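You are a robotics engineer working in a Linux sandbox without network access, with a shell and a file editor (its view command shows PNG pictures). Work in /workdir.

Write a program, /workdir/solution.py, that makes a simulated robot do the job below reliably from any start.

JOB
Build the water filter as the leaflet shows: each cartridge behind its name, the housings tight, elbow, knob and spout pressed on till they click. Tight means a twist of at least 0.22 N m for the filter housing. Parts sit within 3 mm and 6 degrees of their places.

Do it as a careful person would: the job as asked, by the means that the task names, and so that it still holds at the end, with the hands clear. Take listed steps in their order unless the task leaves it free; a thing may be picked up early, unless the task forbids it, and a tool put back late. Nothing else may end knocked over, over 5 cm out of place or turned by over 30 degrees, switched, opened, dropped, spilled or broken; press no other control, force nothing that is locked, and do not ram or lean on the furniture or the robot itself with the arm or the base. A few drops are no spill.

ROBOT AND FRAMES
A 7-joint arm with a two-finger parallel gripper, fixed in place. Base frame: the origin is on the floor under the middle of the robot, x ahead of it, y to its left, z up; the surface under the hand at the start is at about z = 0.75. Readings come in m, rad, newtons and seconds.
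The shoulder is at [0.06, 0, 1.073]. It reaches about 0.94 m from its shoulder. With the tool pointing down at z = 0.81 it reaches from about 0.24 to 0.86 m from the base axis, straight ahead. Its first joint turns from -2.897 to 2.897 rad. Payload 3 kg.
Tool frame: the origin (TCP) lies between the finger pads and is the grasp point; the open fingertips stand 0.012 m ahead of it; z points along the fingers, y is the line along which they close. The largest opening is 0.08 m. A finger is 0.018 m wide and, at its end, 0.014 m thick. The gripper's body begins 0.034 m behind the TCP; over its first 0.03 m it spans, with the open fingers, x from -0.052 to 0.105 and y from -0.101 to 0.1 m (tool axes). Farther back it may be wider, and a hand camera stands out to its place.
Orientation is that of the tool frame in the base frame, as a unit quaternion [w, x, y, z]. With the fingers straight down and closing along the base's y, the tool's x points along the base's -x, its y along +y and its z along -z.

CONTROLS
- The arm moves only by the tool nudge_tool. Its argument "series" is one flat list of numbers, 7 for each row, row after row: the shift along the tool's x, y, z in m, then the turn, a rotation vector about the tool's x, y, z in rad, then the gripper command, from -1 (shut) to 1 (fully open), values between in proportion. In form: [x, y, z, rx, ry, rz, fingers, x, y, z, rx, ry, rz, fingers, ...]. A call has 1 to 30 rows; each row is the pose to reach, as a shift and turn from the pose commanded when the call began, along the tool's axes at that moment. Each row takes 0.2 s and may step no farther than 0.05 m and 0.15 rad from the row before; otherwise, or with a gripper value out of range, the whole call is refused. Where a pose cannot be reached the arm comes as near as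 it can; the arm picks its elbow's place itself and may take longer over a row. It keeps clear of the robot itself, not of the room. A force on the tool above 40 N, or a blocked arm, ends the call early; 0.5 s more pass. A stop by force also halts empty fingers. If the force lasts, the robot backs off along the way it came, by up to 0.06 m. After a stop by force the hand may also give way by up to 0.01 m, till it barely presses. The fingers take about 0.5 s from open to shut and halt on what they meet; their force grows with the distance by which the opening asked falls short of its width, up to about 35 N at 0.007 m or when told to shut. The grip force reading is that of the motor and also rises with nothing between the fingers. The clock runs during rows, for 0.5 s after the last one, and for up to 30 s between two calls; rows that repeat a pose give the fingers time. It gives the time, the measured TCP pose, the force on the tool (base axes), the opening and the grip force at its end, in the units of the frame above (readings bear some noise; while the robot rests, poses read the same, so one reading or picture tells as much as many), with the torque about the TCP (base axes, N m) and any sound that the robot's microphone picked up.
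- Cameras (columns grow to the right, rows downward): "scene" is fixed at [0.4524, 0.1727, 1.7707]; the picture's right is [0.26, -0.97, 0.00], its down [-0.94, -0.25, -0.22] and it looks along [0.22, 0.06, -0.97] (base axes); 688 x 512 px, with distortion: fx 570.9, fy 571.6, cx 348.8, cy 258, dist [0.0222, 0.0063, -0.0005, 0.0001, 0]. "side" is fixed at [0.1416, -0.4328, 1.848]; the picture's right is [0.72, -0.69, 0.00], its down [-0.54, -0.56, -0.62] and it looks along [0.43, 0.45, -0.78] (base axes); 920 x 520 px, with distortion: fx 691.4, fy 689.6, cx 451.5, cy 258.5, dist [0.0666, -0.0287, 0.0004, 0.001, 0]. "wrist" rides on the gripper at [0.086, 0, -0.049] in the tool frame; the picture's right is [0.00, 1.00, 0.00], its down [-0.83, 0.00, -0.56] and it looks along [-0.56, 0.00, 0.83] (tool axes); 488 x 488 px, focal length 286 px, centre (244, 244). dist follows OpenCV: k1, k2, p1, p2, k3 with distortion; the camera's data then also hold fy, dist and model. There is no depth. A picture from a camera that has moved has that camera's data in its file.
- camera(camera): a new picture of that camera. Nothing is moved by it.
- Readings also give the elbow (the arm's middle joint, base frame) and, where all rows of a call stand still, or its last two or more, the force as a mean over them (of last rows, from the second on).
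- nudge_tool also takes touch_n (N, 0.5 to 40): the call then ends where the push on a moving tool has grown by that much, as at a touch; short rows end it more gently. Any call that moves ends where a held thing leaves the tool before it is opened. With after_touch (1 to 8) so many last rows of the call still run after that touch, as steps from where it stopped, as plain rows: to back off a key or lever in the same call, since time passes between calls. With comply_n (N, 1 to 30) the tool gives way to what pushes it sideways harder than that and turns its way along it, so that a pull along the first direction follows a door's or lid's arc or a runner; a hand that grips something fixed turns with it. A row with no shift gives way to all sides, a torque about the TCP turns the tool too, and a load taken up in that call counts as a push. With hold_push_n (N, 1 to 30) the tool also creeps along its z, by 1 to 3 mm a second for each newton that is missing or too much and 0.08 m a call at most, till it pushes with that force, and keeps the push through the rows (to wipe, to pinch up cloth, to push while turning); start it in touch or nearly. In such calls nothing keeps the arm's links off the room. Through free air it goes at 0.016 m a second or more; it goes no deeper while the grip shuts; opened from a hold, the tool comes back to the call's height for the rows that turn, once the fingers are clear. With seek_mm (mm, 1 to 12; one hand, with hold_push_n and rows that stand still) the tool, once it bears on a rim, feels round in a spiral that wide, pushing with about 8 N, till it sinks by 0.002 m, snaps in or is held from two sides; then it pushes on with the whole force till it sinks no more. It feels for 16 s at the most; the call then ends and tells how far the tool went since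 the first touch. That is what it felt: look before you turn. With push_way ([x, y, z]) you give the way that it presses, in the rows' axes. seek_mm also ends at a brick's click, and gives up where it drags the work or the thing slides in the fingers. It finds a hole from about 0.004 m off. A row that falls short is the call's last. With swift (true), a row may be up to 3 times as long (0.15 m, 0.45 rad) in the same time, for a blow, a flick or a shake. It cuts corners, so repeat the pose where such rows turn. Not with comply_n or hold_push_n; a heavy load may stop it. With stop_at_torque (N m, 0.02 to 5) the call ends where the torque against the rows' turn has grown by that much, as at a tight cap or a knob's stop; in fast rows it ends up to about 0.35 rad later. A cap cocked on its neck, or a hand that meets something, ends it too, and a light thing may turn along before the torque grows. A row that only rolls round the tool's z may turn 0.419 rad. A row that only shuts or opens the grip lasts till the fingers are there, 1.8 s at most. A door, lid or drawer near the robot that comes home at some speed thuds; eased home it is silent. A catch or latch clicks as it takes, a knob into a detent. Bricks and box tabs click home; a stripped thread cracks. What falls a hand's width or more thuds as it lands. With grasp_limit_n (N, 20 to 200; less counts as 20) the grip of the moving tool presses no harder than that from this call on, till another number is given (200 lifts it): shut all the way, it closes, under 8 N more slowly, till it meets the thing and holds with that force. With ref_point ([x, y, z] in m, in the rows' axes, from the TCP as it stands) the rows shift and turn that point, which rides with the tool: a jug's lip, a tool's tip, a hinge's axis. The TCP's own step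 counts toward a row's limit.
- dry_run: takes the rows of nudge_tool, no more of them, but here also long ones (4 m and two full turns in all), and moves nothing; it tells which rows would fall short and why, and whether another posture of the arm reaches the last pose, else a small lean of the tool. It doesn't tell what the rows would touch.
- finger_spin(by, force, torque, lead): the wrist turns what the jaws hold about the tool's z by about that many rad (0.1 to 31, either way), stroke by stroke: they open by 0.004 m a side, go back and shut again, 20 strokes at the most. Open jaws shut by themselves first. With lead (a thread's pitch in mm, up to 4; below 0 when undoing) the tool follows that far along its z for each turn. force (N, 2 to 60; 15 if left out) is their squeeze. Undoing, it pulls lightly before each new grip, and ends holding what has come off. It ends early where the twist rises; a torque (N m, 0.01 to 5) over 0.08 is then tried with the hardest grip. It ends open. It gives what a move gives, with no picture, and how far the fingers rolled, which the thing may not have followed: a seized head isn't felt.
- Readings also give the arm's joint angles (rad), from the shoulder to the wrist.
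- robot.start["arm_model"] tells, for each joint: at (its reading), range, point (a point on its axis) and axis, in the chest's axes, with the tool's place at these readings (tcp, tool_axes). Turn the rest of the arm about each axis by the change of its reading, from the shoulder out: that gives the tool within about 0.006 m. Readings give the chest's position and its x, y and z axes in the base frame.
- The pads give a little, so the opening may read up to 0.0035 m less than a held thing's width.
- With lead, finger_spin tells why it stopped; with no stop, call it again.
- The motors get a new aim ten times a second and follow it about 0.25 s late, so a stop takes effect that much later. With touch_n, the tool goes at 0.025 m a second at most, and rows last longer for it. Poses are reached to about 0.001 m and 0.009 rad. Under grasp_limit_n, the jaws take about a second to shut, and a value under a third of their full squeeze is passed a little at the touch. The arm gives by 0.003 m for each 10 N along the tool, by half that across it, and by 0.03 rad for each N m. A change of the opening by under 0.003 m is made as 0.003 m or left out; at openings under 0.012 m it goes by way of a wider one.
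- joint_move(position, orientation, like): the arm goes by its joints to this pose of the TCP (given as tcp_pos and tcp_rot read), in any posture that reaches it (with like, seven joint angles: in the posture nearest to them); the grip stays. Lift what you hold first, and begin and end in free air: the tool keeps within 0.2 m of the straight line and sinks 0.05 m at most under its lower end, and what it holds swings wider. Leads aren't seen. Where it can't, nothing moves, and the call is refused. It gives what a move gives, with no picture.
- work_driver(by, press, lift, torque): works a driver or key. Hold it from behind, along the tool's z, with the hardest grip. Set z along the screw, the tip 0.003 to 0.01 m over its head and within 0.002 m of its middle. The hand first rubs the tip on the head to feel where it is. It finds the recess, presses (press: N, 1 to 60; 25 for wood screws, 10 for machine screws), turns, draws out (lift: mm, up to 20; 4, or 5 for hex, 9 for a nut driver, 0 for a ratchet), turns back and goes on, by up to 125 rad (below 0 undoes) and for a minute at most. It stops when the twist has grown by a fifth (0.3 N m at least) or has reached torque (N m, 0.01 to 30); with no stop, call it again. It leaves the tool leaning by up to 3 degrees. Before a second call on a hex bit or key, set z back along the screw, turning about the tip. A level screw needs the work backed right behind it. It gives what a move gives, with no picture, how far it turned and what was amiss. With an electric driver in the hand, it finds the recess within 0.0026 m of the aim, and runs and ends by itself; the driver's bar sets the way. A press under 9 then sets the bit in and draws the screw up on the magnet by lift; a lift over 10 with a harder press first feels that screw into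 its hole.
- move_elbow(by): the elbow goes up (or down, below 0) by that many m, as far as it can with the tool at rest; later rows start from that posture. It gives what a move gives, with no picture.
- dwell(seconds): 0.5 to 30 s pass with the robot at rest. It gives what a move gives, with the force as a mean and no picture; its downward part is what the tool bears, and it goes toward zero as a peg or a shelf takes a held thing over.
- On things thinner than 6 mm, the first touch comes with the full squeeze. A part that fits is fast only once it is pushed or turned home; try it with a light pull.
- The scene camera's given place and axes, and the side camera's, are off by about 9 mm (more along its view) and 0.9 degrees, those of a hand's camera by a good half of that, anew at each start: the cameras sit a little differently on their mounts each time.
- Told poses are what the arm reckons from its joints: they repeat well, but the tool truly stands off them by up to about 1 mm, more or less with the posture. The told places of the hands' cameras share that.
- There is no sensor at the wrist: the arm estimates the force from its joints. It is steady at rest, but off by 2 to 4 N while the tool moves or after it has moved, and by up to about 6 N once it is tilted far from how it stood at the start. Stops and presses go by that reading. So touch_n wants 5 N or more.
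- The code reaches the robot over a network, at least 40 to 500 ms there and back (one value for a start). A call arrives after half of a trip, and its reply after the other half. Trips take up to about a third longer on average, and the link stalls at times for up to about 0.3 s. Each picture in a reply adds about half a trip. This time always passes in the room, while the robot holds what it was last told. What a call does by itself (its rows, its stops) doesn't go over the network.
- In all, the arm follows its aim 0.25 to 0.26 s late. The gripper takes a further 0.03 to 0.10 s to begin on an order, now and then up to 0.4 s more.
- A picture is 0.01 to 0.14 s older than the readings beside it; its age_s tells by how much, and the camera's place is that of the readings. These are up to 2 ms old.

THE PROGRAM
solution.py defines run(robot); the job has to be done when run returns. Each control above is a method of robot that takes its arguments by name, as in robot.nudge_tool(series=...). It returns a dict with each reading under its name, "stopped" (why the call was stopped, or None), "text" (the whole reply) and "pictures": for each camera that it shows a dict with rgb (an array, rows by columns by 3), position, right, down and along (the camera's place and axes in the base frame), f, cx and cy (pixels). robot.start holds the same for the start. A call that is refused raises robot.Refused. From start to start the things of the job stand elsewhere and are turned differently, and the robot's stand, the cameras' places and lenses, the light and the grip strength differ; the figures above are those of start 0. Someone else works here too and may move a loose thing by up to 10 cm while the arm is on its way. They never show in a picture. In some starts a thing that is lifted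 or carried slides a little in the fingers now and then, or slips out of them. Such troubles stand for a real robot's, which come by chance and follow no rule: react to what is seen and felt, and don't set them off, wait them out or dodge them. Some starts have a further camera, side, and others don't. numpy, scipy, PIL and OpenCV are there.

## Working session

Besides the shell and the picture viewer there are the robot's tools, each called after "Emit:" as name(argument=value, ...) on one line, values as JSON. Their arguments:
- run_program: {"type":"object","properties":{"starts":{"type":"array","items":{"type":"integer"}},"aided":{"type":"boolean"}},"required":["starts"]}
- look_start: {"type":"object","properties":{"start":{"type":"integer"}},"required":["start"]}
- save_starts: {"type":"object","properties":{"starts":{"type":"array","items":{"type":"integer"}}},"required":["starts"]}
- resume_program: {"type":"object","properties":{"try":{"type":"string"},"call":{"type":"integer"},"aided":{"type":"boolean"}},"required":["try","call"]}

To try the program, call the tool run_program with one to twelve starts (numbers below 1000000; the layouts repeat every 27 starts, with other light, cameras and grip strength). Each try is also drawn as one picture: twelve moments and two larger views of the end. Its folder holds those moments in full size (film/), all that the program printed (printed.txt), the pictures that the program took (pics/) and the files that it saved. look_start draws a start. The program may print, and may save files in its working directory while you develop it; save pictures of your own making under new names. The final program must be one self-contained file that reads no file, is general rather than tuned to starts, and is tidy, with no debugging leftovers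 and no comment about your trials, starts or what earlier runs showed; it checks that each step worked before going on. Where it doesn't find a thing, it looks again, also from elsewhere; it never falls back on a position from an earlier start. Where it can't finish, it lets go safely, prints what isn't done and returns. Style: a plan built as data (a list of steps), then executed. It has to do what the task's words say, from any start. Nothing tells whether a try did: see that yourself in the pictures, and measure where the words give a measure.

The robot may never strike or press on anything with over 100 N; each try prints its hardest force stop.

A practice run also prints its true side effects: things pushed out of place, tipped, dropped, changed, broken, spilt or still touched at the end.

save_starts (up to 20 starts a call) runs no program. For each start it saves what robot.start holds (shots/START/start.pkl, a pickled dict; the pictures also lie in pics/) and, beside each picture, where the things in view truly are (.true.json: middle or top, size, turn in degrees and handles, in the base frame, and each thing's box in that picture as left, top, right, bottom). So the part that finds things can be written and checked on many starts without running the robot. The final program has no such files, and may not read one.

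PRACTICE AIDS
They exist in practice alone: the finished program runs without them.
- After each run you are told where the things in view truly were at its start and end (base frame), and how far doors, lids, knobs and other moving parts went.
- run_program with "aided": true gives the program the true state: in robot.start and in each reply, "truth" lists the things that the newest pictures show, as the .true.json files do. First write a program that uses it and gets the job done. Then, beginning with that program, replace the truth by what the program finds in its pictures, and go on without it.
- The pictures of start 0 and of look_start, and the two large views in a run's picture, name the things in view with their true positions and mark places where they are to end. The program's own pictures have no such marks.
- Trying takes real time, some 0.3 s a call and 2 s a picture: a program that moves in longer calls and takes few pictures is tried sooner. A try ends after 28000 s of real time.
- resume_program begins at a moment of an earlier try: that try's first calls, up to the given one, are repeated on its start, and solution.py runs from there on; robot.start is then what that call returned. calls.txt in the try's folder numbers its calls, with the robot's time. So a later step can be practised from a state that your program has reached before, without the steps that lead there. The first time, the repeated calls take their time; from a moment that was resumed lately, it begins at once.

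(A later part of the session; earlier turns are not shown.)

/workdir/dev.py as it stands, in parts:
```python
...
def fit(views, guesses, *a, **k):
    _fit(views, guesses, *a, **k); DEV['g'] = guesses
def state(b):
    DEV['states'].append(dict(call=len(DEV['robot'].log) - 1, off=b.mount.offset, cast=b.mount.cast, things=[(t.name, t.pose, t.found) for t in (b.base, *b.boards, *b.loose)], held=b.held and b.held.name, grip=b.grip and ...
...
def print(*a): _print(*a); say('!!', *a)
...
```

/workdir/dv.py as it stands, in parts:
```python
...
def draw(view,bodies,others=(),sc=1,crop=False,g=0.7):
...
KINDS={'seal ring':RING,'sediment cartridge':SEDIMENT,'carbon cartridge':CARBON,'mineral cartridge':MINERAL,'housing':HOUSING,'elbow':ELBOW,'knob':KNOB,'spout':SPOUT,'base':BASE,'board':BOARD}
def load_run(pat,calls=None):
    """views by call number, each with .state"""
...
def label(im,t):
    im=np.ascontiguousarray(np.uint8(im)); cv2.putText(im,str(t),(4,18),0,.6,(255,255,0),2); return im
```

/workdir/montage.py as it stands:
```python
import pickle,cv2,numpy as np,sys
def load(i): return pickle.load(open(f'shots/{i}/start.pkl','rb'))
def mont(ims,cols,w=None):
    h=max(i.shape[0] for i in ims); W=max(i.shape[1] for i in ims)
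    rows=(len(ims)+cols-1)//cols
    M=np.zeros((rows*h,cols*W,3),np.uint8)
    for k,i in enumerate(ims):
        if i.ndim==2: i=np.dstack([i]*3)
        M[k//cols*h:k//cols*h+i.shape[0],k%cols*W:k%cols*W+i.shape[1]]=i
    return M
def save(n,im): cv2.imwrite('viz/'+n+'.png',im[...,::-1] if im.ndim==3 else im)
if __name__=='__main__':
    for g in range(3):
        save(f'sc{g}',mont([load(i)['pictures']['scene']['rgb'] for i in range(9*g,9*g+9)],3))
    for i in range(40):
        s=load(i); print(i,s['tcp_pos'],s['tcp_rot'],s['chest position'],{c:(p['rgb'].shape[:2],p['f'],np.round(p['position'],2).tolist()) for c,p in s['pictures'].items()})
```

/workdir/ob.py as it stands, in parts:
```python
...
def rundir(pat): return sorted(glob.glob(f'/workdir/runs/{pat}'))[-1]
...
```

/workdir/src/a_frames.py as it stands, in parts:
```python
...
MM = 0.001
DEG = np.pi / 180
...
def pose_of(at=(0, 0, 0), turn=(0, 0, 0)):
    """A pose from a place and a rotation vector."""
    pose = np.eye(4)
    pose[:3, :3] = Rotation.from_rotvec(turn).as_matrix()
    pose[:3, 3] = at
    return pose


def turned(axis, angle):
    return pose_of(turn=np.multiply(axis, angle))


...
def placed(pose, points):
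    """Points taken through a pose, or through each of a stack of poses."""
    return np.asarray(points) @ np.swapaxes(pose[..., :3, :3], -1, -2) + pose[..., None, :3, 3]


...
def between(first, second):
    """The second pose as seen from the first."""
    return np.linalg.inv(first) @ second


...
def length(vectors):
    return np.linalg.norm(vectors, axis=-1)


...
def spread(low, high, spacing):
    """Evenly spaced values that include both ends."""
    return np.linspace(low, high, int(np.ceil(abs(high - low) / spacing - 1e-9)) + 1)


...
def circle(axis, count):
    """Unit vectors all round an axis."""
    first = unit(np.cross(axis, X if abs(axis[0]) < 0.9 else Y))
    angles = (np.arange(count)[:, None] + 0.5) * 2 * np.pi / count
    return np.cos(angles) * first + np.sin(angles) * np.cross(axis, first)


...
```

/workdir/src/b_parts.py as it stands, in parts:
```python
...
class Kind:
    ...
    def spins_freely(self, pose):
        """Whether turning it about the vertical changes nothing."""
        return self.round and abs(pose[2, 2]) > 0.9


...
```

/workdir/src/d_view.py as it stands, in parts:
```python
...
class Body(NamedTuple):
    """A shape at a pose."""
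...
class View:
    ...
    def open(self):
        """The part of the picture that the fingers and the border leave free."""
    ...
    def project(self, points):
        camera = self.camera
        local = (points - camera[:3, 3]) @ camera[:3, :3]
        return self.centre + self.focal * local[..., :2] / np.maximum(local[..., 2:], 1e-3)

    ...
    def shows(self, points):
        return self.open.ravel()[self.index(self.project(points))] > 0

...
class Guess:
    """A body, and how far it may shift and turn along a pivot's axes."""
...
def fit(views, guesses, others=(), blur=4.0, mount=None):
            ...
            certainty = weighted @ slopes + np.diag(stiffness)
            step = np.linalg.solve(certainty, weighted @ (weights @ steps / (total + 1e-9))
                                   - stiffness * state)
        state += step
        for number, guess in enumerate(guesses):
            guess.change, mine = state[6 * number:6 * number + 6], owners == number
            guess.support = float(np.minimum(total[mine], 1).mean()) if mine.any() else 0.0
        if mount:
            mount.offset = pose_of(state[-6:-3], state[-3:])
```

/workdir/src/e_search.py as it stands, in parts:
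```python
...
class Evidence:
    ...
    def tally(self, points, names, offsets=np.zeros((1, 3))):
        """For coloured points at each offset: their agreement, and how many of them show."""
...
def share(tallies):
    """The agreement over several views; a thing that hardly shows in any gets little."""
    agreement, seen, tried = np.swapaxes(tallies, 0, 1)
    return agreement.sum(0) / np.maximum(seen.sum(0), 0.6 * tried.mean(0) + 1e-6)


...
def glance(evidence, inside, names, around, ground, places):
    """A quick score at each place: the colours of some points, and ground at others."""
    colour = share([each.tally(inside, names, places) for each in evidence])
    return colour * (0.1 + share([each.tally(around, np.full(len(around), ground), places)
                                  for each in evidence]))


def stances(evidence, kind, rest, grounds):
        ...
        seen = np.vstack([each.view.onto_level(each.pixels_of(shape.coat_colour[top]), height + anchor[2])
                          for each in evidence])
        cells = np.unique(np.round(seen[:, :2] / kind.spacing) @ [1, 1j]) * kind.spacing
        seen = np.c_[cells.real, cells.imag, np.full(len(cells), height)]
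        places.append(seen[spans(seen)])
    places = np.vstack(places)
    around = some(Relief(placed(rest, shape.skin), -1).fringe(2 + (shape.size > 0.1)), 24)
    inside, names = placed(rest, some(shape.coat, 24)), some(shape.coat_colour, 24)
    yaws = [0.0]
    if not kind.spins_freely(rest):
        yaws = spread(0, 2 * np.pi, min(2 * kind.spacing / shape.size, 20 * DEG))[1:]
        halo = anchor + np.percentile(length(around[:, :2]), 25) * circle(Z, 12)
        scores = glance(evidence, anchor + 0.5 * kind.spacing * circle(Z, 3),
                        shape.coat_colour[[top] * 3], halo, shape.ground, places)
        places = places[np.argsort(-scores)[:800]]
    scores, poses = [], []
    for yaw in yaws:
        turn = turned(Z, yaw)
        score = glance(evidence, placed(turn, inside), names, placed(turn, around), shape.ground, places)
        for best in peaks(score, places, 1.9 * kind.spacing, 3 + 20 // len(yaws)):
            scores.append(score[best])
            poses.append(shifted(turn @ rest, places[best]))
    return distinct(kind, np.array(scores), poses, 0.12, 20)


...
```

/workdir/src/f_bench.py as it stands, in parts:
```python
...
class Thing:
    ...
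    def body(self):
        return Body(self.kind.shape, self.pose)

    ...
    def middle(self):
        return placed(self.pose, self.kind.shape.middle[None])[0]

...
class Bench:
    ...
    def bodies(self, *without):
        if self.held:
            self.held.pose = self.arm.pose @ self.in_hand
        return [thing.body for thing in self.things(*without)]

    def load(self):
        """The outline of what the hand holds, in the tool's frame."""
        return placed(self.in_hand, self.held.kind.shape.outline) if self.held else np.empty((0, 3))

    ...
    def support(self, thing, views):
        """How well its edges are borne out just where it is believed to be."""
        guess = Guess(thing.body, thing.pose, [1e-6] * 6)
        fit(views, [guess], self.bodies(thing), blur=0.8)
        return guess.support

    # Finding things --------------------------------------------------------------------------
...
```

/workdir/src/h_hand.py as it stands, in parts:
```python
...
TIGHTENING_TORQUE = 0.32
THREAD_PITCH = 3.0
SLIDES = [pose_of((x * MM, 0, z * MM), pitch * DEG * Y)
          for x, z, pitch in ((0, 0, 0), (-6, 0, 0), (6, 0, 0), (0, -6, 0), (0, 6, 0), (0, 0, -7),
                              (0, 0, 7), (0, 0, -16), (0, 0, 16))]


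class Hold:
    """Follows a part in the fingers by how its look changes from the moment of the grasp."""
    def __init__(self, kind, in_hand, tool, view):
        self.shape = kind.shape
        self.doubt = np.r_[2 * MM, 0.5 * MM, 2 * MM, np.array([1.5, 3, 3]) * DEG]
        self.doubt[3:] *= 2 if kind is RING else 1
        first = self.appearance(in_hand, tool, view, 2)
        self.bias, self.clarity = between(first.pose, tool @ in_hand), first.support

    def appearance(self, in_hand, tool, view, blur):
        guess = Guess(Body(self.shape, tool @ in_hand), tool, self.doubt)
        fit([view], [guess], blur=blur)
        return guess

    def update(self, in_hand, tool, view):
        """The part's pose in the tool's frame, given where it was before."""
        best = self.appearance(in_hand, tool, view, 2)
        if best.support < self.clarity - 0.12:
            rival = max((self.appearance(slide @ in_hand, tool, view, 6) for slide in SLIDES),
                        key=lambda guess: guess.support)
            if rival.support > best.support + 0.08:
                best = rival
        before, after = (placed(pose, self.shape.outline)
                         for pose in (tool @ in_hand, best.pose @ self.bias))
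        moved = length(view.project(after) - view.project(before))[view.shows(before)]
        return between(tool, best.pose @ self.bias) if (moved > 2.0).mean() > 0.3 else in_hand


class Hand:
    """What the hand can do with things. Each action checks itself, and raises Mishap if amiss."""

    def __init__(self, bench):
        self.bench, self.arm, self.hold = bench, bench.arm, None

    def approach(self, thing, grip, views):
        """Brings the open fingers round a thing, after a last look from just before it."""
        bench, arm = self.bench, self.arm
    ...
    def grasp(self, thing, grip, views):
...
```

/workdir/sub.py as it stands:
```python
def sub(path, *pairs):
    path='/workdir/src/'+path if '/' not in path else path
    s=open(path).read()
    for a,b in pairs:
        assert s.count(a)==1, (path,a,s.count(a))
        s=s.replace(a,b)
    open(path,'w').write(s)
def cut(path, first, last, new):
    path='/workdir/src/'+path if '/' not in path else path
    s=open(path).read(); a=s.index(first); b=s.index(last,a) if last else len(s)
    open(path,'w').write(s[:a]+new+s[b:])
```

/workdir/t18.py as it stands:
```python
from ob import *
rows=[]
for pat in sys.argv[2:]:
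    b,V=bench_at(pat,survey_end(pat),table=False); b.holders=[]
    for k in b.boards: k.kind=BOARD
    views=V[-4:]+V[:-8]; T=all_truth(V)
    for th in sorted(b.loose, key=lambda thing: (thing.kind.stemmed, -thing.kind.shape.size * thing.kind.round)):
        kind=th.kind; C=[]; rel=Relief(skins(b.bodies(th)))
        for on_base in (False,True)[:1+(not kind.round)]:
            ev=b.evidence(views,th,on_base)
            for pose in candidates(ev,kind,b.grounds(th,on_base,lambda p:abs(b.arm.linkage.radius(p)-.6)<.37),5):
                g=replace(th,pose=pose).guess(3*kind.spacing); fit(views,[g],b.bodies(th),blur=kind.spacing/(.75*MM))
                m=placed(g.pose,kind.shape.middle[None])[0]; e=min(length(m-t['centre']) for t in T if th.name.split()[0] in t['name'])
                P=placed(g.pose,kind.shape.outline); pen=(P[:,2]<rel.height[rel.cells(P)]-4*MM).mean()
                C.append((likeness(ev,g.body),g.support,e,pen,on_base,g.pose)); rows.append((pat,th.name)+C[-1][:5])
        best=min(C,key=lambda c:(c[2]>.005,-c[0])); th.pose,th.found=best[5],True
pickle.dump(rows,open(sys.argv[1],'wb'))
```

View /workdir/viz/m.png

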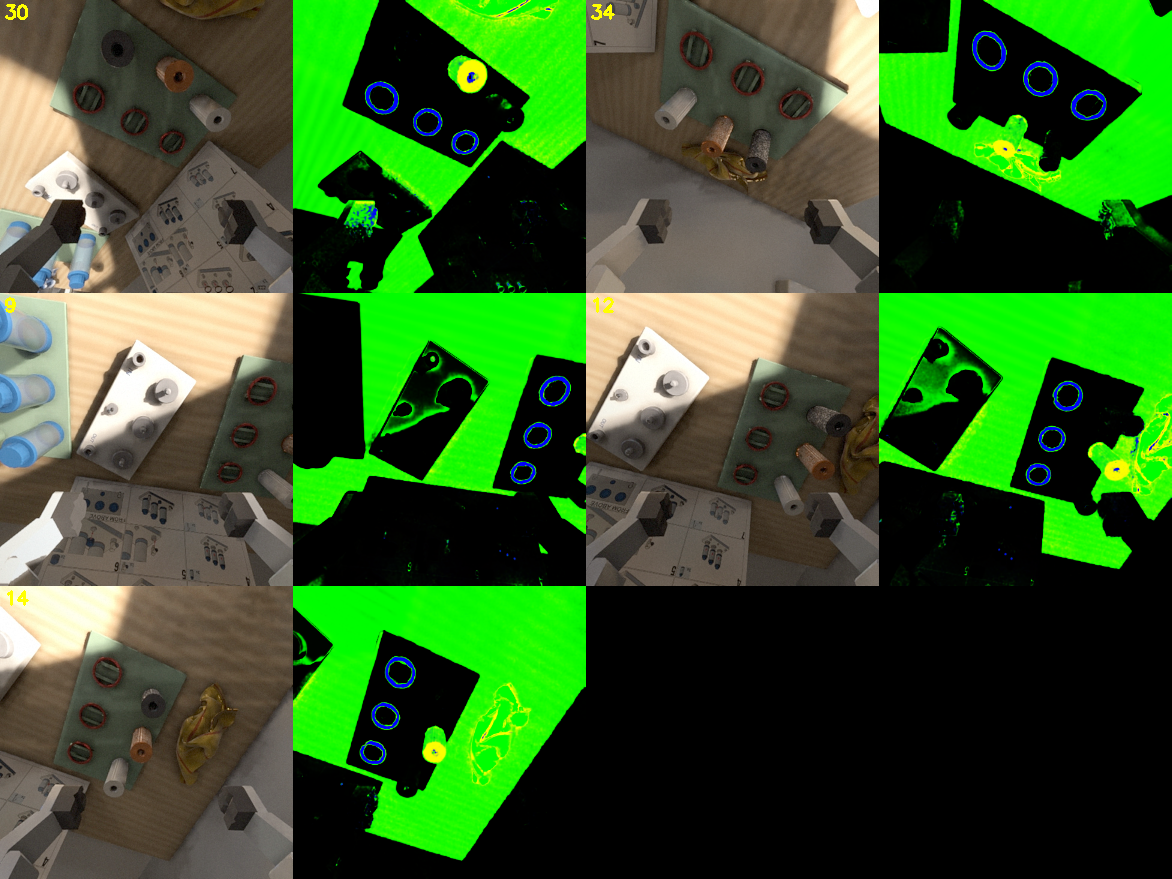

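```bash
cd /workdir; export OMP_NUM_THREADS=1; cat sub.py; python - <<'E'
from sub import *
sub('src/e_search.py',
("""    yaws = [0.0]
    if not kind.spins_freely(rest):
        yaws = spread(0, 2 * np.pi, min(2 * kind.spacing / shape.size, 20 * DEG))[1:]
        halo = anchor + np.percentile(length(around[:, :2]), 25) * circle(Z, 12)
        scores = glance(evidence, anchor + 0.5 * kind.spacing * circle(Z, 3),
                        shape.coat_colour[[top] * 3], halo, shape.ground, places)
        places = places[np.argsort(-scores)[:800]]
    scores, poses = [], []
    for yaw in yaws:
        turn = turned(Z, yaw)
        score = glance(evidence, placed(turn, inside), names, placed(turn, around), shape.ground, places)
""","""    peak, peak_names = anchor + 0.5 * kind.spacing * circle(Z, 3), shape.coat_colour[[top] * 3]
    yaws, weights = [0.0], 0.2 + share([each.tally(peak, peak_names, places) for each in evidence])
    if not kind.spins_freely(rest):
        yaws = spread(0, 2 * np.pi, min(2 * kind.spacing / shape.size, 20 * DEG))[1:]
        halo = anchor + np.percentile(length(around[:, :2]), 25) * circle(Z, 12)
        scores = glance(evidence, peak, peak_names, halo, shape.ground, places)
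        places, weights = places[np.argsort(-scores)[:800]], 1.0
    scores, poses = [], []
    for yaw in yaws:
        turn = turned(Z, yaw)
        score = weights * glance(evidence, placed(turn, inside), names, placed(turn, around),
                                 shape.ground, places)
"""))
E
sed -i 's/for on_base in (False,True)\[:1+(not kind.round)\]/for on_base in (False,)/' t18.py; sed -i "s/for th in sorted(b.loose, key=lambda thing: (thing.kind.stemmed, -thing.kind.shape.size \* thing.kind.round)):/for th in sorted(b.loose, key=lambda thing: (thing.kind.stemmed, -thing.kind.shape.size * thing.kind.round))[:10]:/" t18.py
(python t18.py viz/r1.pkl 016_start0 016_start2 016_start7 016_start8 016_start10 015_start1 & python t18.py viz/r2.pkl 016_start13 016_start14 016_start16 016_start20 015_start6; wait); python - <<'E'
import pickle,numpy as np
R=pickle.load(open('viz/r1.pkl','rb'))+pickle.load(open('viz/r2.pkl','rb'))
for n in dict.fromkeys(r[1] for r in R):
    T=[r for r in R if r[1]==n and r[4]<.005]; F=[r for r in R if r[1]==n and r[4]>.012]
    B={}
    for r in T: B[r[0]]=max(B.get(r[0],r),r,key=lambda r:r[2])
    print(n,len(B),len(T),'true like',np.round(sorted(r[2] for r in B.values()),2)[:4],'sup',np.round(sorted(r[3] for r in B.values()),2)[:4])
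E
```

```text
def sub(path, *pairs):
    path='/workdir/src/'+path if '/' not in path else path
    s=open(path).read()
    for a,b in pairs:
        assert s.count(a)==1, (path,a,s.count(a))
        s=s.replace(a,b)
    open(path,'w').write(s)
def cut(path, first, last, new):
    path='/workdir/src/'+path if '/' not in path else path
    s=open(path).read(); a=s.index(first); b=s.index(last,a) if last else len(s)
    open(path,'w').write(s[:a]+new+s[b:])
housing 11 142 true like [0.75 0.76 0.76 0.76] sup [0.59 0.62 0.62 0.66]
sediment cartridge 11 29 true like [0.64 0.65 0.65 0.66] sup [0.57 0.58 0.58 0.61]
carbon cartridge 11 22 true like [0.41 0.44 0.45 0.48] sup [0.66 0.66 0.68 0.73]
mineral cartridge 11 14 true like [0.7  0.71 0.76 0.76] sup [0.64 0.65 0.68 0.73]
seal ring 11 157 true like [0.71 0.73 0.75 0.75] sup [0.67 0.7  0.7  0.71]
knob 11 46 true like [0.67 0.7  0.8  0.8 ] sup [0.59 0.6  0.72 0.76]
```

```bash
cd /workdir; export OMP_NUM_THREADS=1; python - <<'E'
from dv import *
V=load_run('016_start20',[216,218,222,224,228,231]); ims=[]
for c,v in V.items():
    t=[t for t in v.truth if 'knob' in t['name']][0]; print(c,placed(np.linalg.inv(v.tool),[t['centre']])*1000,t['tilt'],placed(np.linalg.inv(v.tool),[v.held.middle])*1000)
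    im=draw(v,[v.held.body],sc=3)[230*3:370*3,170*3:320*3]; ims.append(label(im,c))
save('m',mont(ims,3))
E
```

```text
216 [[ 0.495 -0.01   8.03 ]] 2 [[0. 0. 9.]]
218 [[ 0.237 -0.772  8.66 ]] 2 [[-0.  0.  9.]]
222 [[-1.157  0.333  7.569]] 2 [[0. 0. 9.]]
224 [[-0.826  0.278  8.086]] 2 [[5.158 0.228 2.726]]
228 [[-0.4   -1.123  7.451]] 29 [[6.095 0.762 2.299]]
231 [[-0.216  0.1    7.253]] 29 [[6.095 0.762 2.299]]
```

View /workdir/viz/m.png

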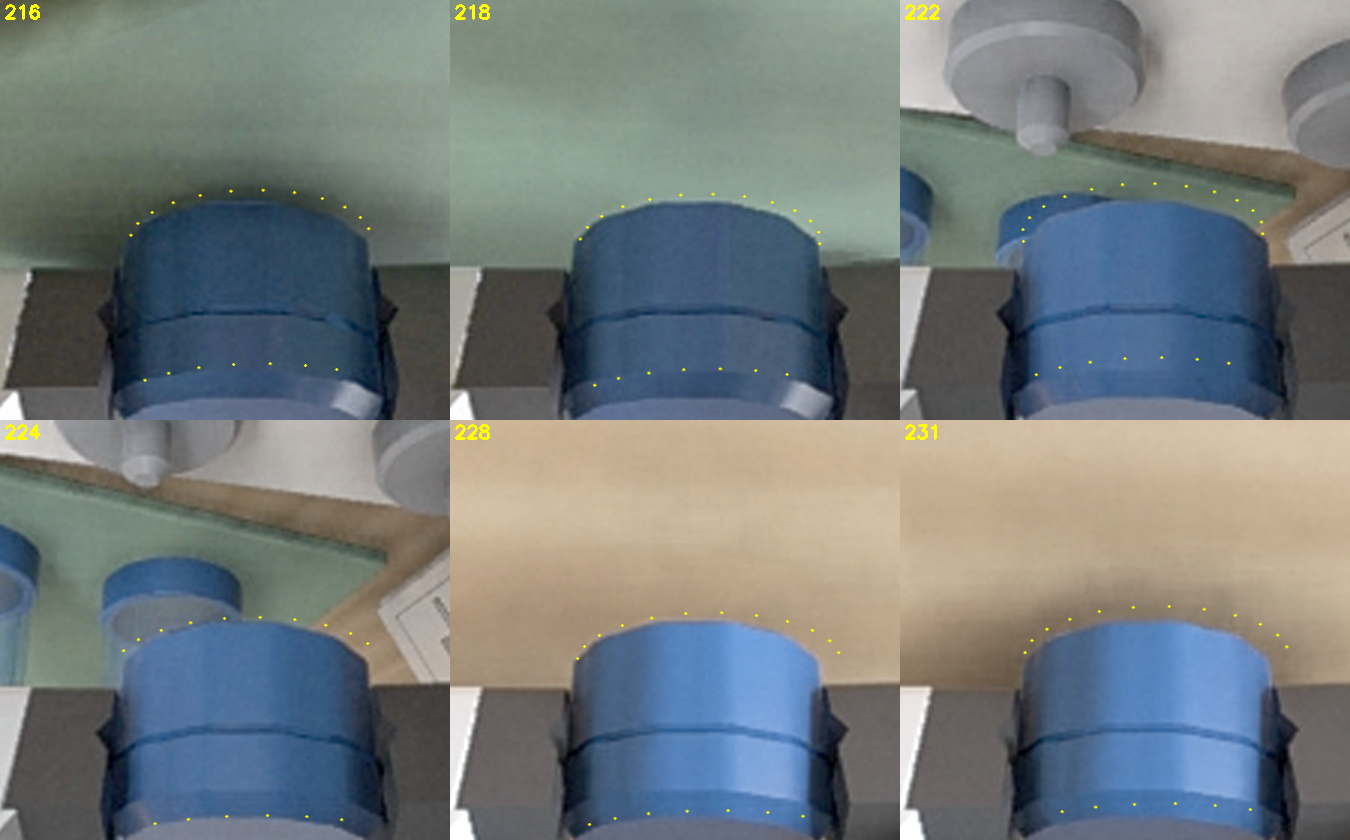

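```bash
cd /workdir; export OMP_NUM_THREADS=1; cat > t20.py <<'E'
from ob import *
import re
def sequences(pat):
    out=[]; 
    for l in open(rundir(pat)+'/trace.txt'):
        m=re.match(r'\[(\d+)\] +(grasped|hold)',l)
        if m:
            if m[2]=='grasped': out.append([])
            out[-1].append(int(m[1]))
    return [s for s in out if len(s)>1]
def rel(v,name,in_hand):
    T=[t for t in v.truth if name.split()[0] in t['name'] and 'board' not in t['name']]
    m=placed(in_hand,KINDS[name].shape.middle[None])[0]
    return min((m-placed(np.linalg.inv(v.tool),[t['centre']])[0] for t in T),key=length)*1000
for pat in sys.argv[1:]:
    S=sequences(pat); V=load_run(pat,[c for s in S for c in s])
    for s in S:
        v=V[s[0]]; name=v.held.name; ih=np.linalg.inv(v.state['grip'][0]); h=Hold(KINDS[name],ih,v.tool,v); e0=rel(v,name,ih); ih0=ih; txt=''; worst=0
        for c in s[1:]:
            v=V[c]; ih=h.update(ih,v.tool,v); e=rel(v,name,ih); still=rel(v,name,ih0); worst=max(worst,length(e),length(still))
            txt+=f' {c}:{length(e):.1f}({length(still):.1f})'
        if worst>2.2: print(pat[4:],name[:8],'%.1f'%length(e0),txt)
E
python t20.py 015_start1 015_start6 016_start{0,2,7,8,10,13,14,16,20} > o1.txt
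python - <<'E'
from sub import *
sub('h_hand.py',
("""SLIDES = [pose_of((x * MM, 0, z * MM), pitch * DEG * Y)
          for x, z, pitch in ((0, 0, 0), (-6, 0, 0), (6, 0, 0), (0, -6, 0), (0, 6, 0), (0, 0, -7),
                              (0, 0, 7), (0, 0, -16), (0, 0, 16))]
""","""SLIDES = [np.array([x * MM, 0, z * MM, 0, pitch * DEG, 0])
          for x, z, pitch in ((0, 0, 0), (-6, 0, 0), (6, 0, 0), (0, -6, 0), (0, 6, 0), (0, 0, -7),
                              (0, 0, 7), (0, 0, -16), (0, 0, 16))]
"""),
("""        first = self.appearance(in_hand, tool, view, 2)
""","""        first = self.appearance(in_hand, tool, view)
"""),
("""    def appearance(self, in_hand, tool, view, blur):
        guess = Guess(Body(self.shape, tool @ in_hand), tool, self.doubt)
        fit([view], [guess], blur=blur)
        return guess
""","""    def appearance(self, in_hand, tool, view, slide=None):
        \"\"\"The fit to a view: a close one, or a loose one that begins with the part slid.\"\"\"
        guess = Guess(Body(self.shape, tool @ in_hand), tool, self.doubt)
        if slide is not None:
            guess.change, guess.doubt = slide, self.doubt * [2, 1, 2, 1, 3, 1]
        fit([view], [guess], blur=2 if slide is None else 6)
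        return guess
"""),
("best = self.appearance(in_hand, tool, view, 2)","best = self.appearance(in_hand, tool, view)"),
("self.appearance(slide @ in_hand, tool, view, 6)","self.appearance(in_hand, tool, view, slide)"))
E
python t20.py 015_start1 015_start6 016_start{0,2,7,8,10,13,14,16,20} > o2.txt; cat o1.txt; echo; diff o1.txt o2.txt | grep '^>'
```

```text
start1 seal rin 1.2  85:1.3(1.4) 88:2.0(1.1) 90:5.2(1.8)
start1 carbon c 0.5  183:0.4(0.4) 187:3.8(0.4) 189:4.2(1.0)
start1 mineral  1.1  215:2.8(1.3) 218:4.4(1.4) 221:7.7(1.8)
start1 knob 1.6  403:1.7(1.7) 407:1.9(2.0) 410:2.5(2.3) 420:2.4(2.4) 422:1.5(1.6) 425:2.0(2.2)
start1 spout 3.0  455:3.9(3.2)
start1 spout 2.4  477:2.0(2.0) 480:1.8(2.1) 483:2.0(1.9) 489:1.7(2.4) 492:1.3(2.7) 494:2.0(2.2) 496:2.1(2.6) 499:1.7(2.6)
start1 spout 3.5  524:2.2(4.4) 526:2.1(4.1) 528:1.9(3.9)
start6 seal rin 1.2  71:2.7(1.7) 73:3.4(1.7) 76:4.2(1.0)
start6 seal rin 1.3  99:3.1(1.7) 101:3.4(1.5) 103:3.3(1.6)
start6 seal rin 2.5  124:2.0(1.3) 127:3.5(2.1) 129:4.2(2.2)
start6 mineral  1.5  221:1.9(1.7) 224:1.2(2.5) 227:1.3(2.1)
start6 housing 0.7  331:1.2(1.2) 335:1.3(1.1) 337:1.6(1.0) 340:2.2(1.4)
start6 spout 4.1  441:4.0(3.6) 444:4.4(3.9) 447:2.2(4.6)
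start0 elbow 2.1  90:2.2(2.0) 94:2.2(2.0) 97:2.8(1.2)
start0 knob 0.5  132:1.0(1.0) 135:1.0(0.5) 137:4.9(1.4)
start2 knob 0.7  136:0.3(0.3) 139:7.7(1.4) 141:8.5(0.7)
start2 spout 1.9  175:1.6(1.6) 179:2.4(1.2) 182:2.5(1.0)
start8 elbow 1.5  56:1.3(1.3) 59:1.9(1.9) 61:2.3(1.3)
start8 spout 1.7  167:2.0(2.0) 169:2.5(1.4) 171:2.5(1.6)
start10 elbow 1.0  54:1.2(1.2) 58:1.6(1.6) 61:1.4(2.6)
start10 elbow 0.8  112:0.3(1.8) 117:2.0(1.9) 120:2.2(2.0)
start10 knob 0.2  149:0.4(0.4) 154:0.7(2.5) 157:0.7(2.7)
start13 elbow 0.6  109:0.3(0.3) 114:3.3(0.9) 116:3.1(0.8)
start13 knob 1.9  146:3.1(1.9) 151:3.8(0.9) 153:3.6(1.0)
start14 spout 2.5  254:2.3(2.6) 258:1.9(2.4) 261:2.4(2.7)
start14 spout 1.3  285:0.9(1.1) 288:1.0(6.1) 290:1.0(5.9) 292:0.9(6.3) 295:1.4(6.6)
start14 spout 1.6  330:2.2(1.2) 334:4.5(1.6) 336:4.7(1.6)
start16 elbow 0.4  57:3.5(0.7) 61:4.0(1.4) 64:2.9(1.9)
start16 spout 2.8  131:2.8(3.2) 135:5.7(6.1) 138:2.3(3.0)
start16 spout 1.8  162:0.9(0.9) 166:2.4(0.9) 168:2.9(0.8)
start16 spout 2.6  191:2.2(2.2) 194:2.5(2.5) 197:2.3(2.3)
start20 elbow 1.6  97:1.7(1.7) 100:2.5(1.9) 103:2.8(2.2)
start20 elbow 1.5  151:2.2(2.2) 156:2.2(2.2) 159:2.3(1.9)
start20 knob 1.1  218:0.9(0.9) 222:8.0(1.9) 224:8.1(1.3) 228:9.0(2.0) 231:8.9(1.8)
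start20 knob 1.9  259:1.8(1.8) 263:2.4(2.4) 266:1.8(1.8)
start20 spout 3.2  368:3.5(3.5) 371:3.3(4.4) 373:2.5(3.7)
start20 spout 2.6  433:2.0(2.0) 436:2.6(2.6) 439:2.5(2.5)
start20 spout 4.2  468:3.2(3.2) 470:3.1(3.5) 472:4.2(4.6)
start20 spout 2.7  503:2.6(2.6) 506:2.5(2.5) 508:3.3(3.3)
start20 spout 3.3  569:2.7(2.7) 571:2.4(2.4) 574:3.0(3.0)
start20 spout 2.9  608:3.1(3.1) 610:2.5(2.9) 613:2.9(3.3)
start20 spout 2.4  644:2.6(2.6) 646:1.5(2.5) 649:1.6(2.6)
start20 spout 3.0  680:2.8(2.8) 683:2.8(3.1) 686:2.5(3.0)

> start1 mineral  1.1  215:2.8(1.3) 218:4.4(1.4) 221:5.7(1.8)
> start2 knob 0.7  136:8.3(0.3) 139:8.5(1.4) 141:8.6(0.7)
> start13 knob 1.9  146:3.1(1.9) 151:3.8(0.9) 153:7.4(1.0)
> start14 spout 1.3  285:0.9(1.1) 288:1.1(6.1) 290:1.0(5.9) 292:0.9(6.3) 295:1.4(6.6)
> start16 elbow 0.4  57:3.7(0.7) 61:2.4(1.4) 64:3.2(1.9)
> start16 spout 2.8  131:2.8(3.2) 135:0.9(6.1) 138:5.6(3.0)
> start20 knob 1.1  218:0.9(0.9) 222:8.1(1.9) 224:9.1(1.3) 228:8.5(2.0) 231:9.3(1.8)
```

```bash
cd /workdir; export OMP_NUM_THREADS=1; python - <<'E'
from sub import *
cut('h_hand.py','SLIDES = [','class Hand:','''SLIDES = [np.array([aside * MM, 0, down * MM, 0, pitch * DEG, 0]) for aside, down, pitch in (
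    (0, 0, 0), (0, 6, 0), (0, 12, 0), (-6, 0, 0), (6, 0, 0), (0, 0, -8), (0, 0, 8), (0, 0, -16), (0, 0, 16))]


class Hold:
    """Follows a part in the fingers by how its look changes from the moment of the grasp.

    A part is taken to slide downward, unless the picture leaves no doubt that it went aside."""

    def __init__(self, kind, in_hand, tool, view):
        self.shape, self.downward = kind.shape, self.downward_in(tool)
        first = self.appearance(tool @ in_hand, tool, view, 2 * MM)
        self.bias, self.clarity = between(first.pose, tool @ in_hand), first.support

    @staticmethod
    def downward_in(tool):
        return np.arctan2(-tool[2, 0], -tool[2, 2])

    def appearance(self, pose, tool, view, aside, slide=None):
        """The fit to a view: a close one, or a loose one that begins with the part slid."""
        guess = Guess(Body(self.shape, pose), tool @ turned(Y, self.downward),
                      [aside, 0.5 * MM, 2 * MM, 2 * DEG, 3 * DEG, 3 * DEG])
        if slide is not None:
            guess.change, guess.doubt = slide, guess.doubt * [1, 1, 2, 1, 3, 1]
        fit([view], [guess], blur=2 if slide is None else 6)
        return guess

    def update(self, in_hand, tool, view):
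        """The part's pose in the tool's frame, given where it was before."""
        swing, self.downward = self.downward_in(tool) - self.downward, self.downward_in(tool)
        pose, aside = tool @ in_hand @ np.linalg.inv(self.bias), (0.03 + np.sin(swing) ** 2) * MM
        best = self.appearance(pose, tool, view, aside)
        for leeway, gain in ((aside, 0.1), (3 * MM, 0.25)):
            if best.support < self.clarity - gain:
                rival = max((self.appearance(pose, tool, view, leeway, slide) for slide in SLIDES),
                            key=lambda guess: guess.support)
                if rival.support > best.support + gain:
                    best = rival
        before, after = (placed(each, self.shape.outline) for each in (pose, best.pose))
        moved = length(view.project(after) - view.project(before))[view.shows(before)]
        return between(tool, best.pose @ self.bias) if (moved > 2.0).mean() > 0.3 else in_hand


''')
E
python - <<'E'
s=open('t20.py').read()
s=s.replace("worst=max(worst,length(e),length(still))","w=v.tool[:3,:3]@e; ws=v.tool[:3,:3]@still; worst=max(worst,length(w[:2]),length(ws[:2]),abs(w[2])-1,abs(ws[2])-1)").replace("{length(e):.1f}({length(still):.1f})","{length(w[:2]):.1f},{w[2]:.0f}({length(ws[:2]):.1f},{ws[2]:.0f})").replace("worst>2.2","worst>2.3")
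open('t20.py','w').write(s)
E
python t20.py 015_start1 015_start6 016_start{0,2,7,8,10,13,14,16,20}
```

```text
start1 knob 1.6  403:1.5,-1(1.5,-1) 407:1.8,-1(2.0,-0) 410:1.9,-1(2.1,-1) 420:2.2,-1(2.3,-1) 422:1.6,-0(1.6,-0) 425:1.9,-1(2.1,-1)
start1 spout 2.4  477:0.6,-1(0.9,-2) 480:1.3,0(1.6,-1) 483:1.5,0(1.4,-1) 489:0.7,1(2.3,-1) 492:1.0,-0(1.9,-2) 494:1.4,1(1.7,-1) 496:1.3,0(2.0,-2) 499:0.9,1(2.4,-1)
start1 spout 3.5  524:0.3,-4(2.1,-4) 526:2.0,-5(2.4,-3) 528:1.7,-6(2.1,-3)
start6 seal rin 1.2  71:2.9,-2(1.6,-1) 73:2.7,-2(1.7,-0) 76:2.4,-3(0.9,-0)
start6 spout 4.1  441:2.4,-3(1.8,-3) 444:2.7,-3(2.2,-3) 447:2.9,-5(2.3,-4)
start10 elbow 0.8  112:0.6,2(0.9,2) 117:0.5,7(1.3,1) 120:1.0,7(1.7,1)
start13 elbow 0.6  109:0.1,-0(0.1,-0) 114:0.9,-5(0.6,-1) 116:0.7,-4(0.7,-0)
start13 knob 1.9  146:0.5,-6(0.4,-2) 151:2.2,-3(0.6,1) 153:2.1,-7(0.5,1)
start14 spout 1.3  285:0.8,-1(1.1,-0) 288:1.0,-0(1.5,6) 290:1.0,0(1.7,6) 292:0.5,1(1.2,6) 295:1.0,1(1.5,6)
start16 spout 2.8  131:3.2,-0(3.2,-0) 135:3.2,6(3.0,5) 138:1.7,1(2.1,2)
start16 spout 1.8  162:0.4,-1(0.3,-1) 166:2.5,-1(0.9,-0) 168:2.4,-2(0.4,-1)
start20 elbow 1.5  151:1.4,-2(1.4,-2) 156:2.0,2(1.3,2) 159:2.3,1(1.6,1)
start20 spout 2.2  303:3.8,-2(1.6,-1) 307:2.2,-3(0.3,-2) 310:1.0,-1(1.0,-1)
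start20 spout 3.2  368:2.5,-2(2.5,-2) 371:2.5,-2(2.7,-3) 373:2.6,-1(2.7,-2)
start20 spout 4.2  468:1.5,-3(1.5,-3) 470:2.0,-2(1.9,-3) 472:2.3,-3(2.3,-4)
```

```bash
cd /workdir; export OMP_NUM_THREADS=1; python - <<'E'
from sub import *
cut('h_hand.py',"        best = self.appearance(pose, tool, view, aside)\n",'class Hand:','''        unmoved = support([view], Body(self.shape, pose))
        best = self.appearance(pose, tool, view, aside)
        for leeway, gain in ((aside, 0.1), (3 * MM, 0.25)):
            if best.support < self.clarity - gain:
                rival = max((self.appearance(pose, tool, view, leeway, slide) for slide in SLIDES),
                            key=lambda guess: guess.support)
                if rival.support > best.support + gain:
                    best = rival
        return between(tool, best.pose @ self.bias) if best.support > unmoved + GAIN else in_hand


''')
sub('d_view.py',("""            mount.offset = pose_of(state[-6:-3], state[-3:])
""","""            mount.offset = pose_of(state[-6:-3], state[-3:])


def support(views, body, others=()):
    \"\"\"How well a body's edges are borne out just where it is.\"\"\"
    guess = Guess(body, body.pose, [1e-6] * 6)
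    fit(views, [guess], others, blur=0.8)
    return guess.support
"""))
sub('f_bench.py',("""        \"\"\"How well its edges are borne out just where it is believed to be.\"\"\"
        guess = Guess(thing.body, thing.pose, [1e-6] * 6)
        fit(views, [guess], self.bodies(thing), blur=0.8)
        return guess.support
""","""        return support(views, thing.body, self.bodies(thing))
"""))
sub('h_hand.py',("THREAD_PITCH = 3.0\n","THREAD_PITCH = 3.0\nGAIN=float(__import__('os').environ.get('G',.1))\n"))
E
(G=.12 python t20.py 015_start1 015_start6 016_start{0,2,7,8,10,13,14,16,20} > o1.txt & G=.22 python t20.py 015_start1 015_start6 016_start{0,2,7,8,10,13,14,16,20} > o2.txt; wait); cat o1.txt; echo; cat o2.txt
```

```text
start1 knob 1.6  403:1.5,-1(1.5,-1) 407:1.8,-1(2.0,-0) 410:1.9,-1(2.1,-1) 420:2.3,-1(2.3,-1) 422:1.7,-0(1.6,-0) 425:1.9,-1(2.1,-1)
start1 spout 2.4  477:0.6,-1(0.9,-2) 480:1.3,0(1.6,-1) 483:1.5,0(1.4,-1) 489:0.8,1(2.3,-1) 492:1.1,0(1.9,-2) 494:1.4,1(1.7,-1) 496:1.3,0(2.0,-2) 499:0.9,1(2.4,-1)
start1 spout 3.5  524:2.1,-4(2.1,-4) 526:2.5,-5(2.4,-3) 528:2.2,-5(2.1,-3)
start6 seal rin 1.2  71:2.9,-2(1.6,-1) 73:2.7,-2(1.7,-0) 76:2.4,-3(0.9,-0)
start6 spout 4.1  441:2.4,-3(1.8,-3) 444:2.7,-3(2.2,-3) 447:2.9,-5(2.3,-4)
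start10 elbow 0.8  112:0.6,2(0.9,2) 117:0.5,7(1.3,1) 120:0.9,7(1.7,1)
start13 elbow 0.6  109:0.1,-0(0.1,-0) 114:0.9,-5(0.6,-1) 116:0.8,-5(0.7,-0)
start13 knob 1.9  146:0.5,-6(0.4,-2) 151:2.2,-3(0.6,1) 153:2.1,-7(0.5,1)
start14 spout 1.3  285:0.8,-1(1.1,-0) 288:1.0,-0(1.5,6) 290:1.0,0(1.7,6) 292:0.8,0(1.2,6) 295:1.1,1(1.5,6)
start16 spout 2.8  131:3.2,-0(3.2,-0) 135:3.0,5(3.0,5) 138:1.7,1(2.1,2)
start16 spout 1.8  162:0.4,-1(0.3,-1) 166:2.5,-1(0.9,-0) 168:2.4,-2(0.4,-1)
start20 elbow 1.5  151:1.4,-2(1.4,-2) 156:2.0,2(1.3,2) 159:2.3,1(1.6,1)
start20 spout 2.2  303:3.8,-2(1.6,-1) 307:1.8,-2(0.3,-2) 310:2.2,-1(1.0,-1)
start20 spout 3.2  368:2.5,-2(2.5,-2) 371:2.7,-3(2.7,-3) 373:2.7,-2(2.7,-2)
start20 spout 4.2  468:1.5,-3(1.5,-3) 470:1.9,-3(1.9,-3) 472:2.3,-4(2.3,-4)

start1 knob 1.6  403:1.5,-1(1.5,-1) 407:1.8,-1(2.0,-0) 410:1.9,-1(2.1,-1) 420:2.3,-1(2.3,-1) 422:1.7,-0(1.6,-0) 425:1.9,-1(2.1,-1)
start1 spout 2.4  477:0.9,-2(0.9,-2) 480:1.6,-1(1.6,-1) 483:1.1,-1(1.4,-1) 489:1.7,-1(2.3,-1) 492:1.2,-2(1.9,-2) 494:1.2,0(1.7,-1) 496:1.1,-0(2.0,-2) 499:0.8,0(2.4,-1)
start1 spout 3.5  524:2.1,-4(2.1,-4) 526:2.4,-3(2.4,-3) 528:2.2,-6(2.1,-3)
start6 spout 4.1  441:1.8,-3(1.8,-3) 444:2.2,-3(2.2,-3) 447:2.3,-4(2.3,-4)
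start0 elbow 2.1  90:2.0,0(2.0,0) 94:2.2,1(0.4,-2) 97:2.5,2(0.5,-1)
start10 elbow 0.8  112:0.6,2(0.9,2) 117:0.5,7(1.3,1) 120:0.9,7(1.7,1)
start13 elbow 0.6  109:0.1,-0(0.1,-0) 114:0.9,-5(0.6,-1) 116:0.7,-4(0.7,-0)
start13 knob 1.9  146:0.5,-6(0.4,-2) 151:2.2,-3(0.6,1) 153:2.1,-3(0.5,1)
start14 spout 1.3  285:1.1,-0(1.1,-0) 288:1.0,-0(1.5,6) 290:1.0,0(1.7,6) 292:0.4,1(1.2,6) 295:1.0,1(1.5,6)
start16 spout 2.8  131:3.2,-0(3.2,-0) 135:3.0,5(3.0,5) 138:1.7,1(2.1,2)
start16 spout 1.8  162:0.3,-1(0.3,-1) 166:2.5,-1(0.9,-0) 168:2.4,-2(0.4,-1)
start20 elbow 1.5  151:1.4,-2(1.4,-2) 156:2.0,2(1.3,2) 159:2.3,1(1.6,1)
start20 spout 3.2  368:2.5,-2(2.5,-2) 371:2.7,-3(2.7,-3) 373:2.7,-2(2.7,-2)
start20 spout 4.2  468:1.5,-3(1.5,-3) 470:1.9,-3(1.9,-3) 472:2.3,-4(2.3,-4)
```

```bash
cd /workdir; export OMP_NUM_THREADS=1; cat > t21.py <<'E'
from t20 import *
E
sed -i 's/^for pat in sys.argv\[1:\]:/for pat in sys.argv[1:] if __name__=="__main__" else []:/' t20.py
python - <<'E'
from t20 import *
ims=[]
for pat,c0 in (('016_start10',117),('016_start13',114),('016_start13',146)):
    s=[s for s in sequences(pat) if c0 in s][0]; V=load_run(pat,s); v=V[s[0]]; name=v.held.name; ih=np.linalg.inv(v.state['grip'][0]); h=Hold(KINDS[name],ih,v.tool,v)
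    for c in s:
        v=V[c]
        if c!=s[0]: ih=h.update(ih,v.tool,v)
        B=Body(KINDS[name].shape,v.tool@ih@np.linalg.inv(h.bias)); im=draw(v,[B],sc=2)[210*2:380*2,160*2:330*2]; ims.append(label(im,'%d %.2f'%(c,support([v],B))))
save('m',mont(ims,4))
E
```

```text
(no output)
```

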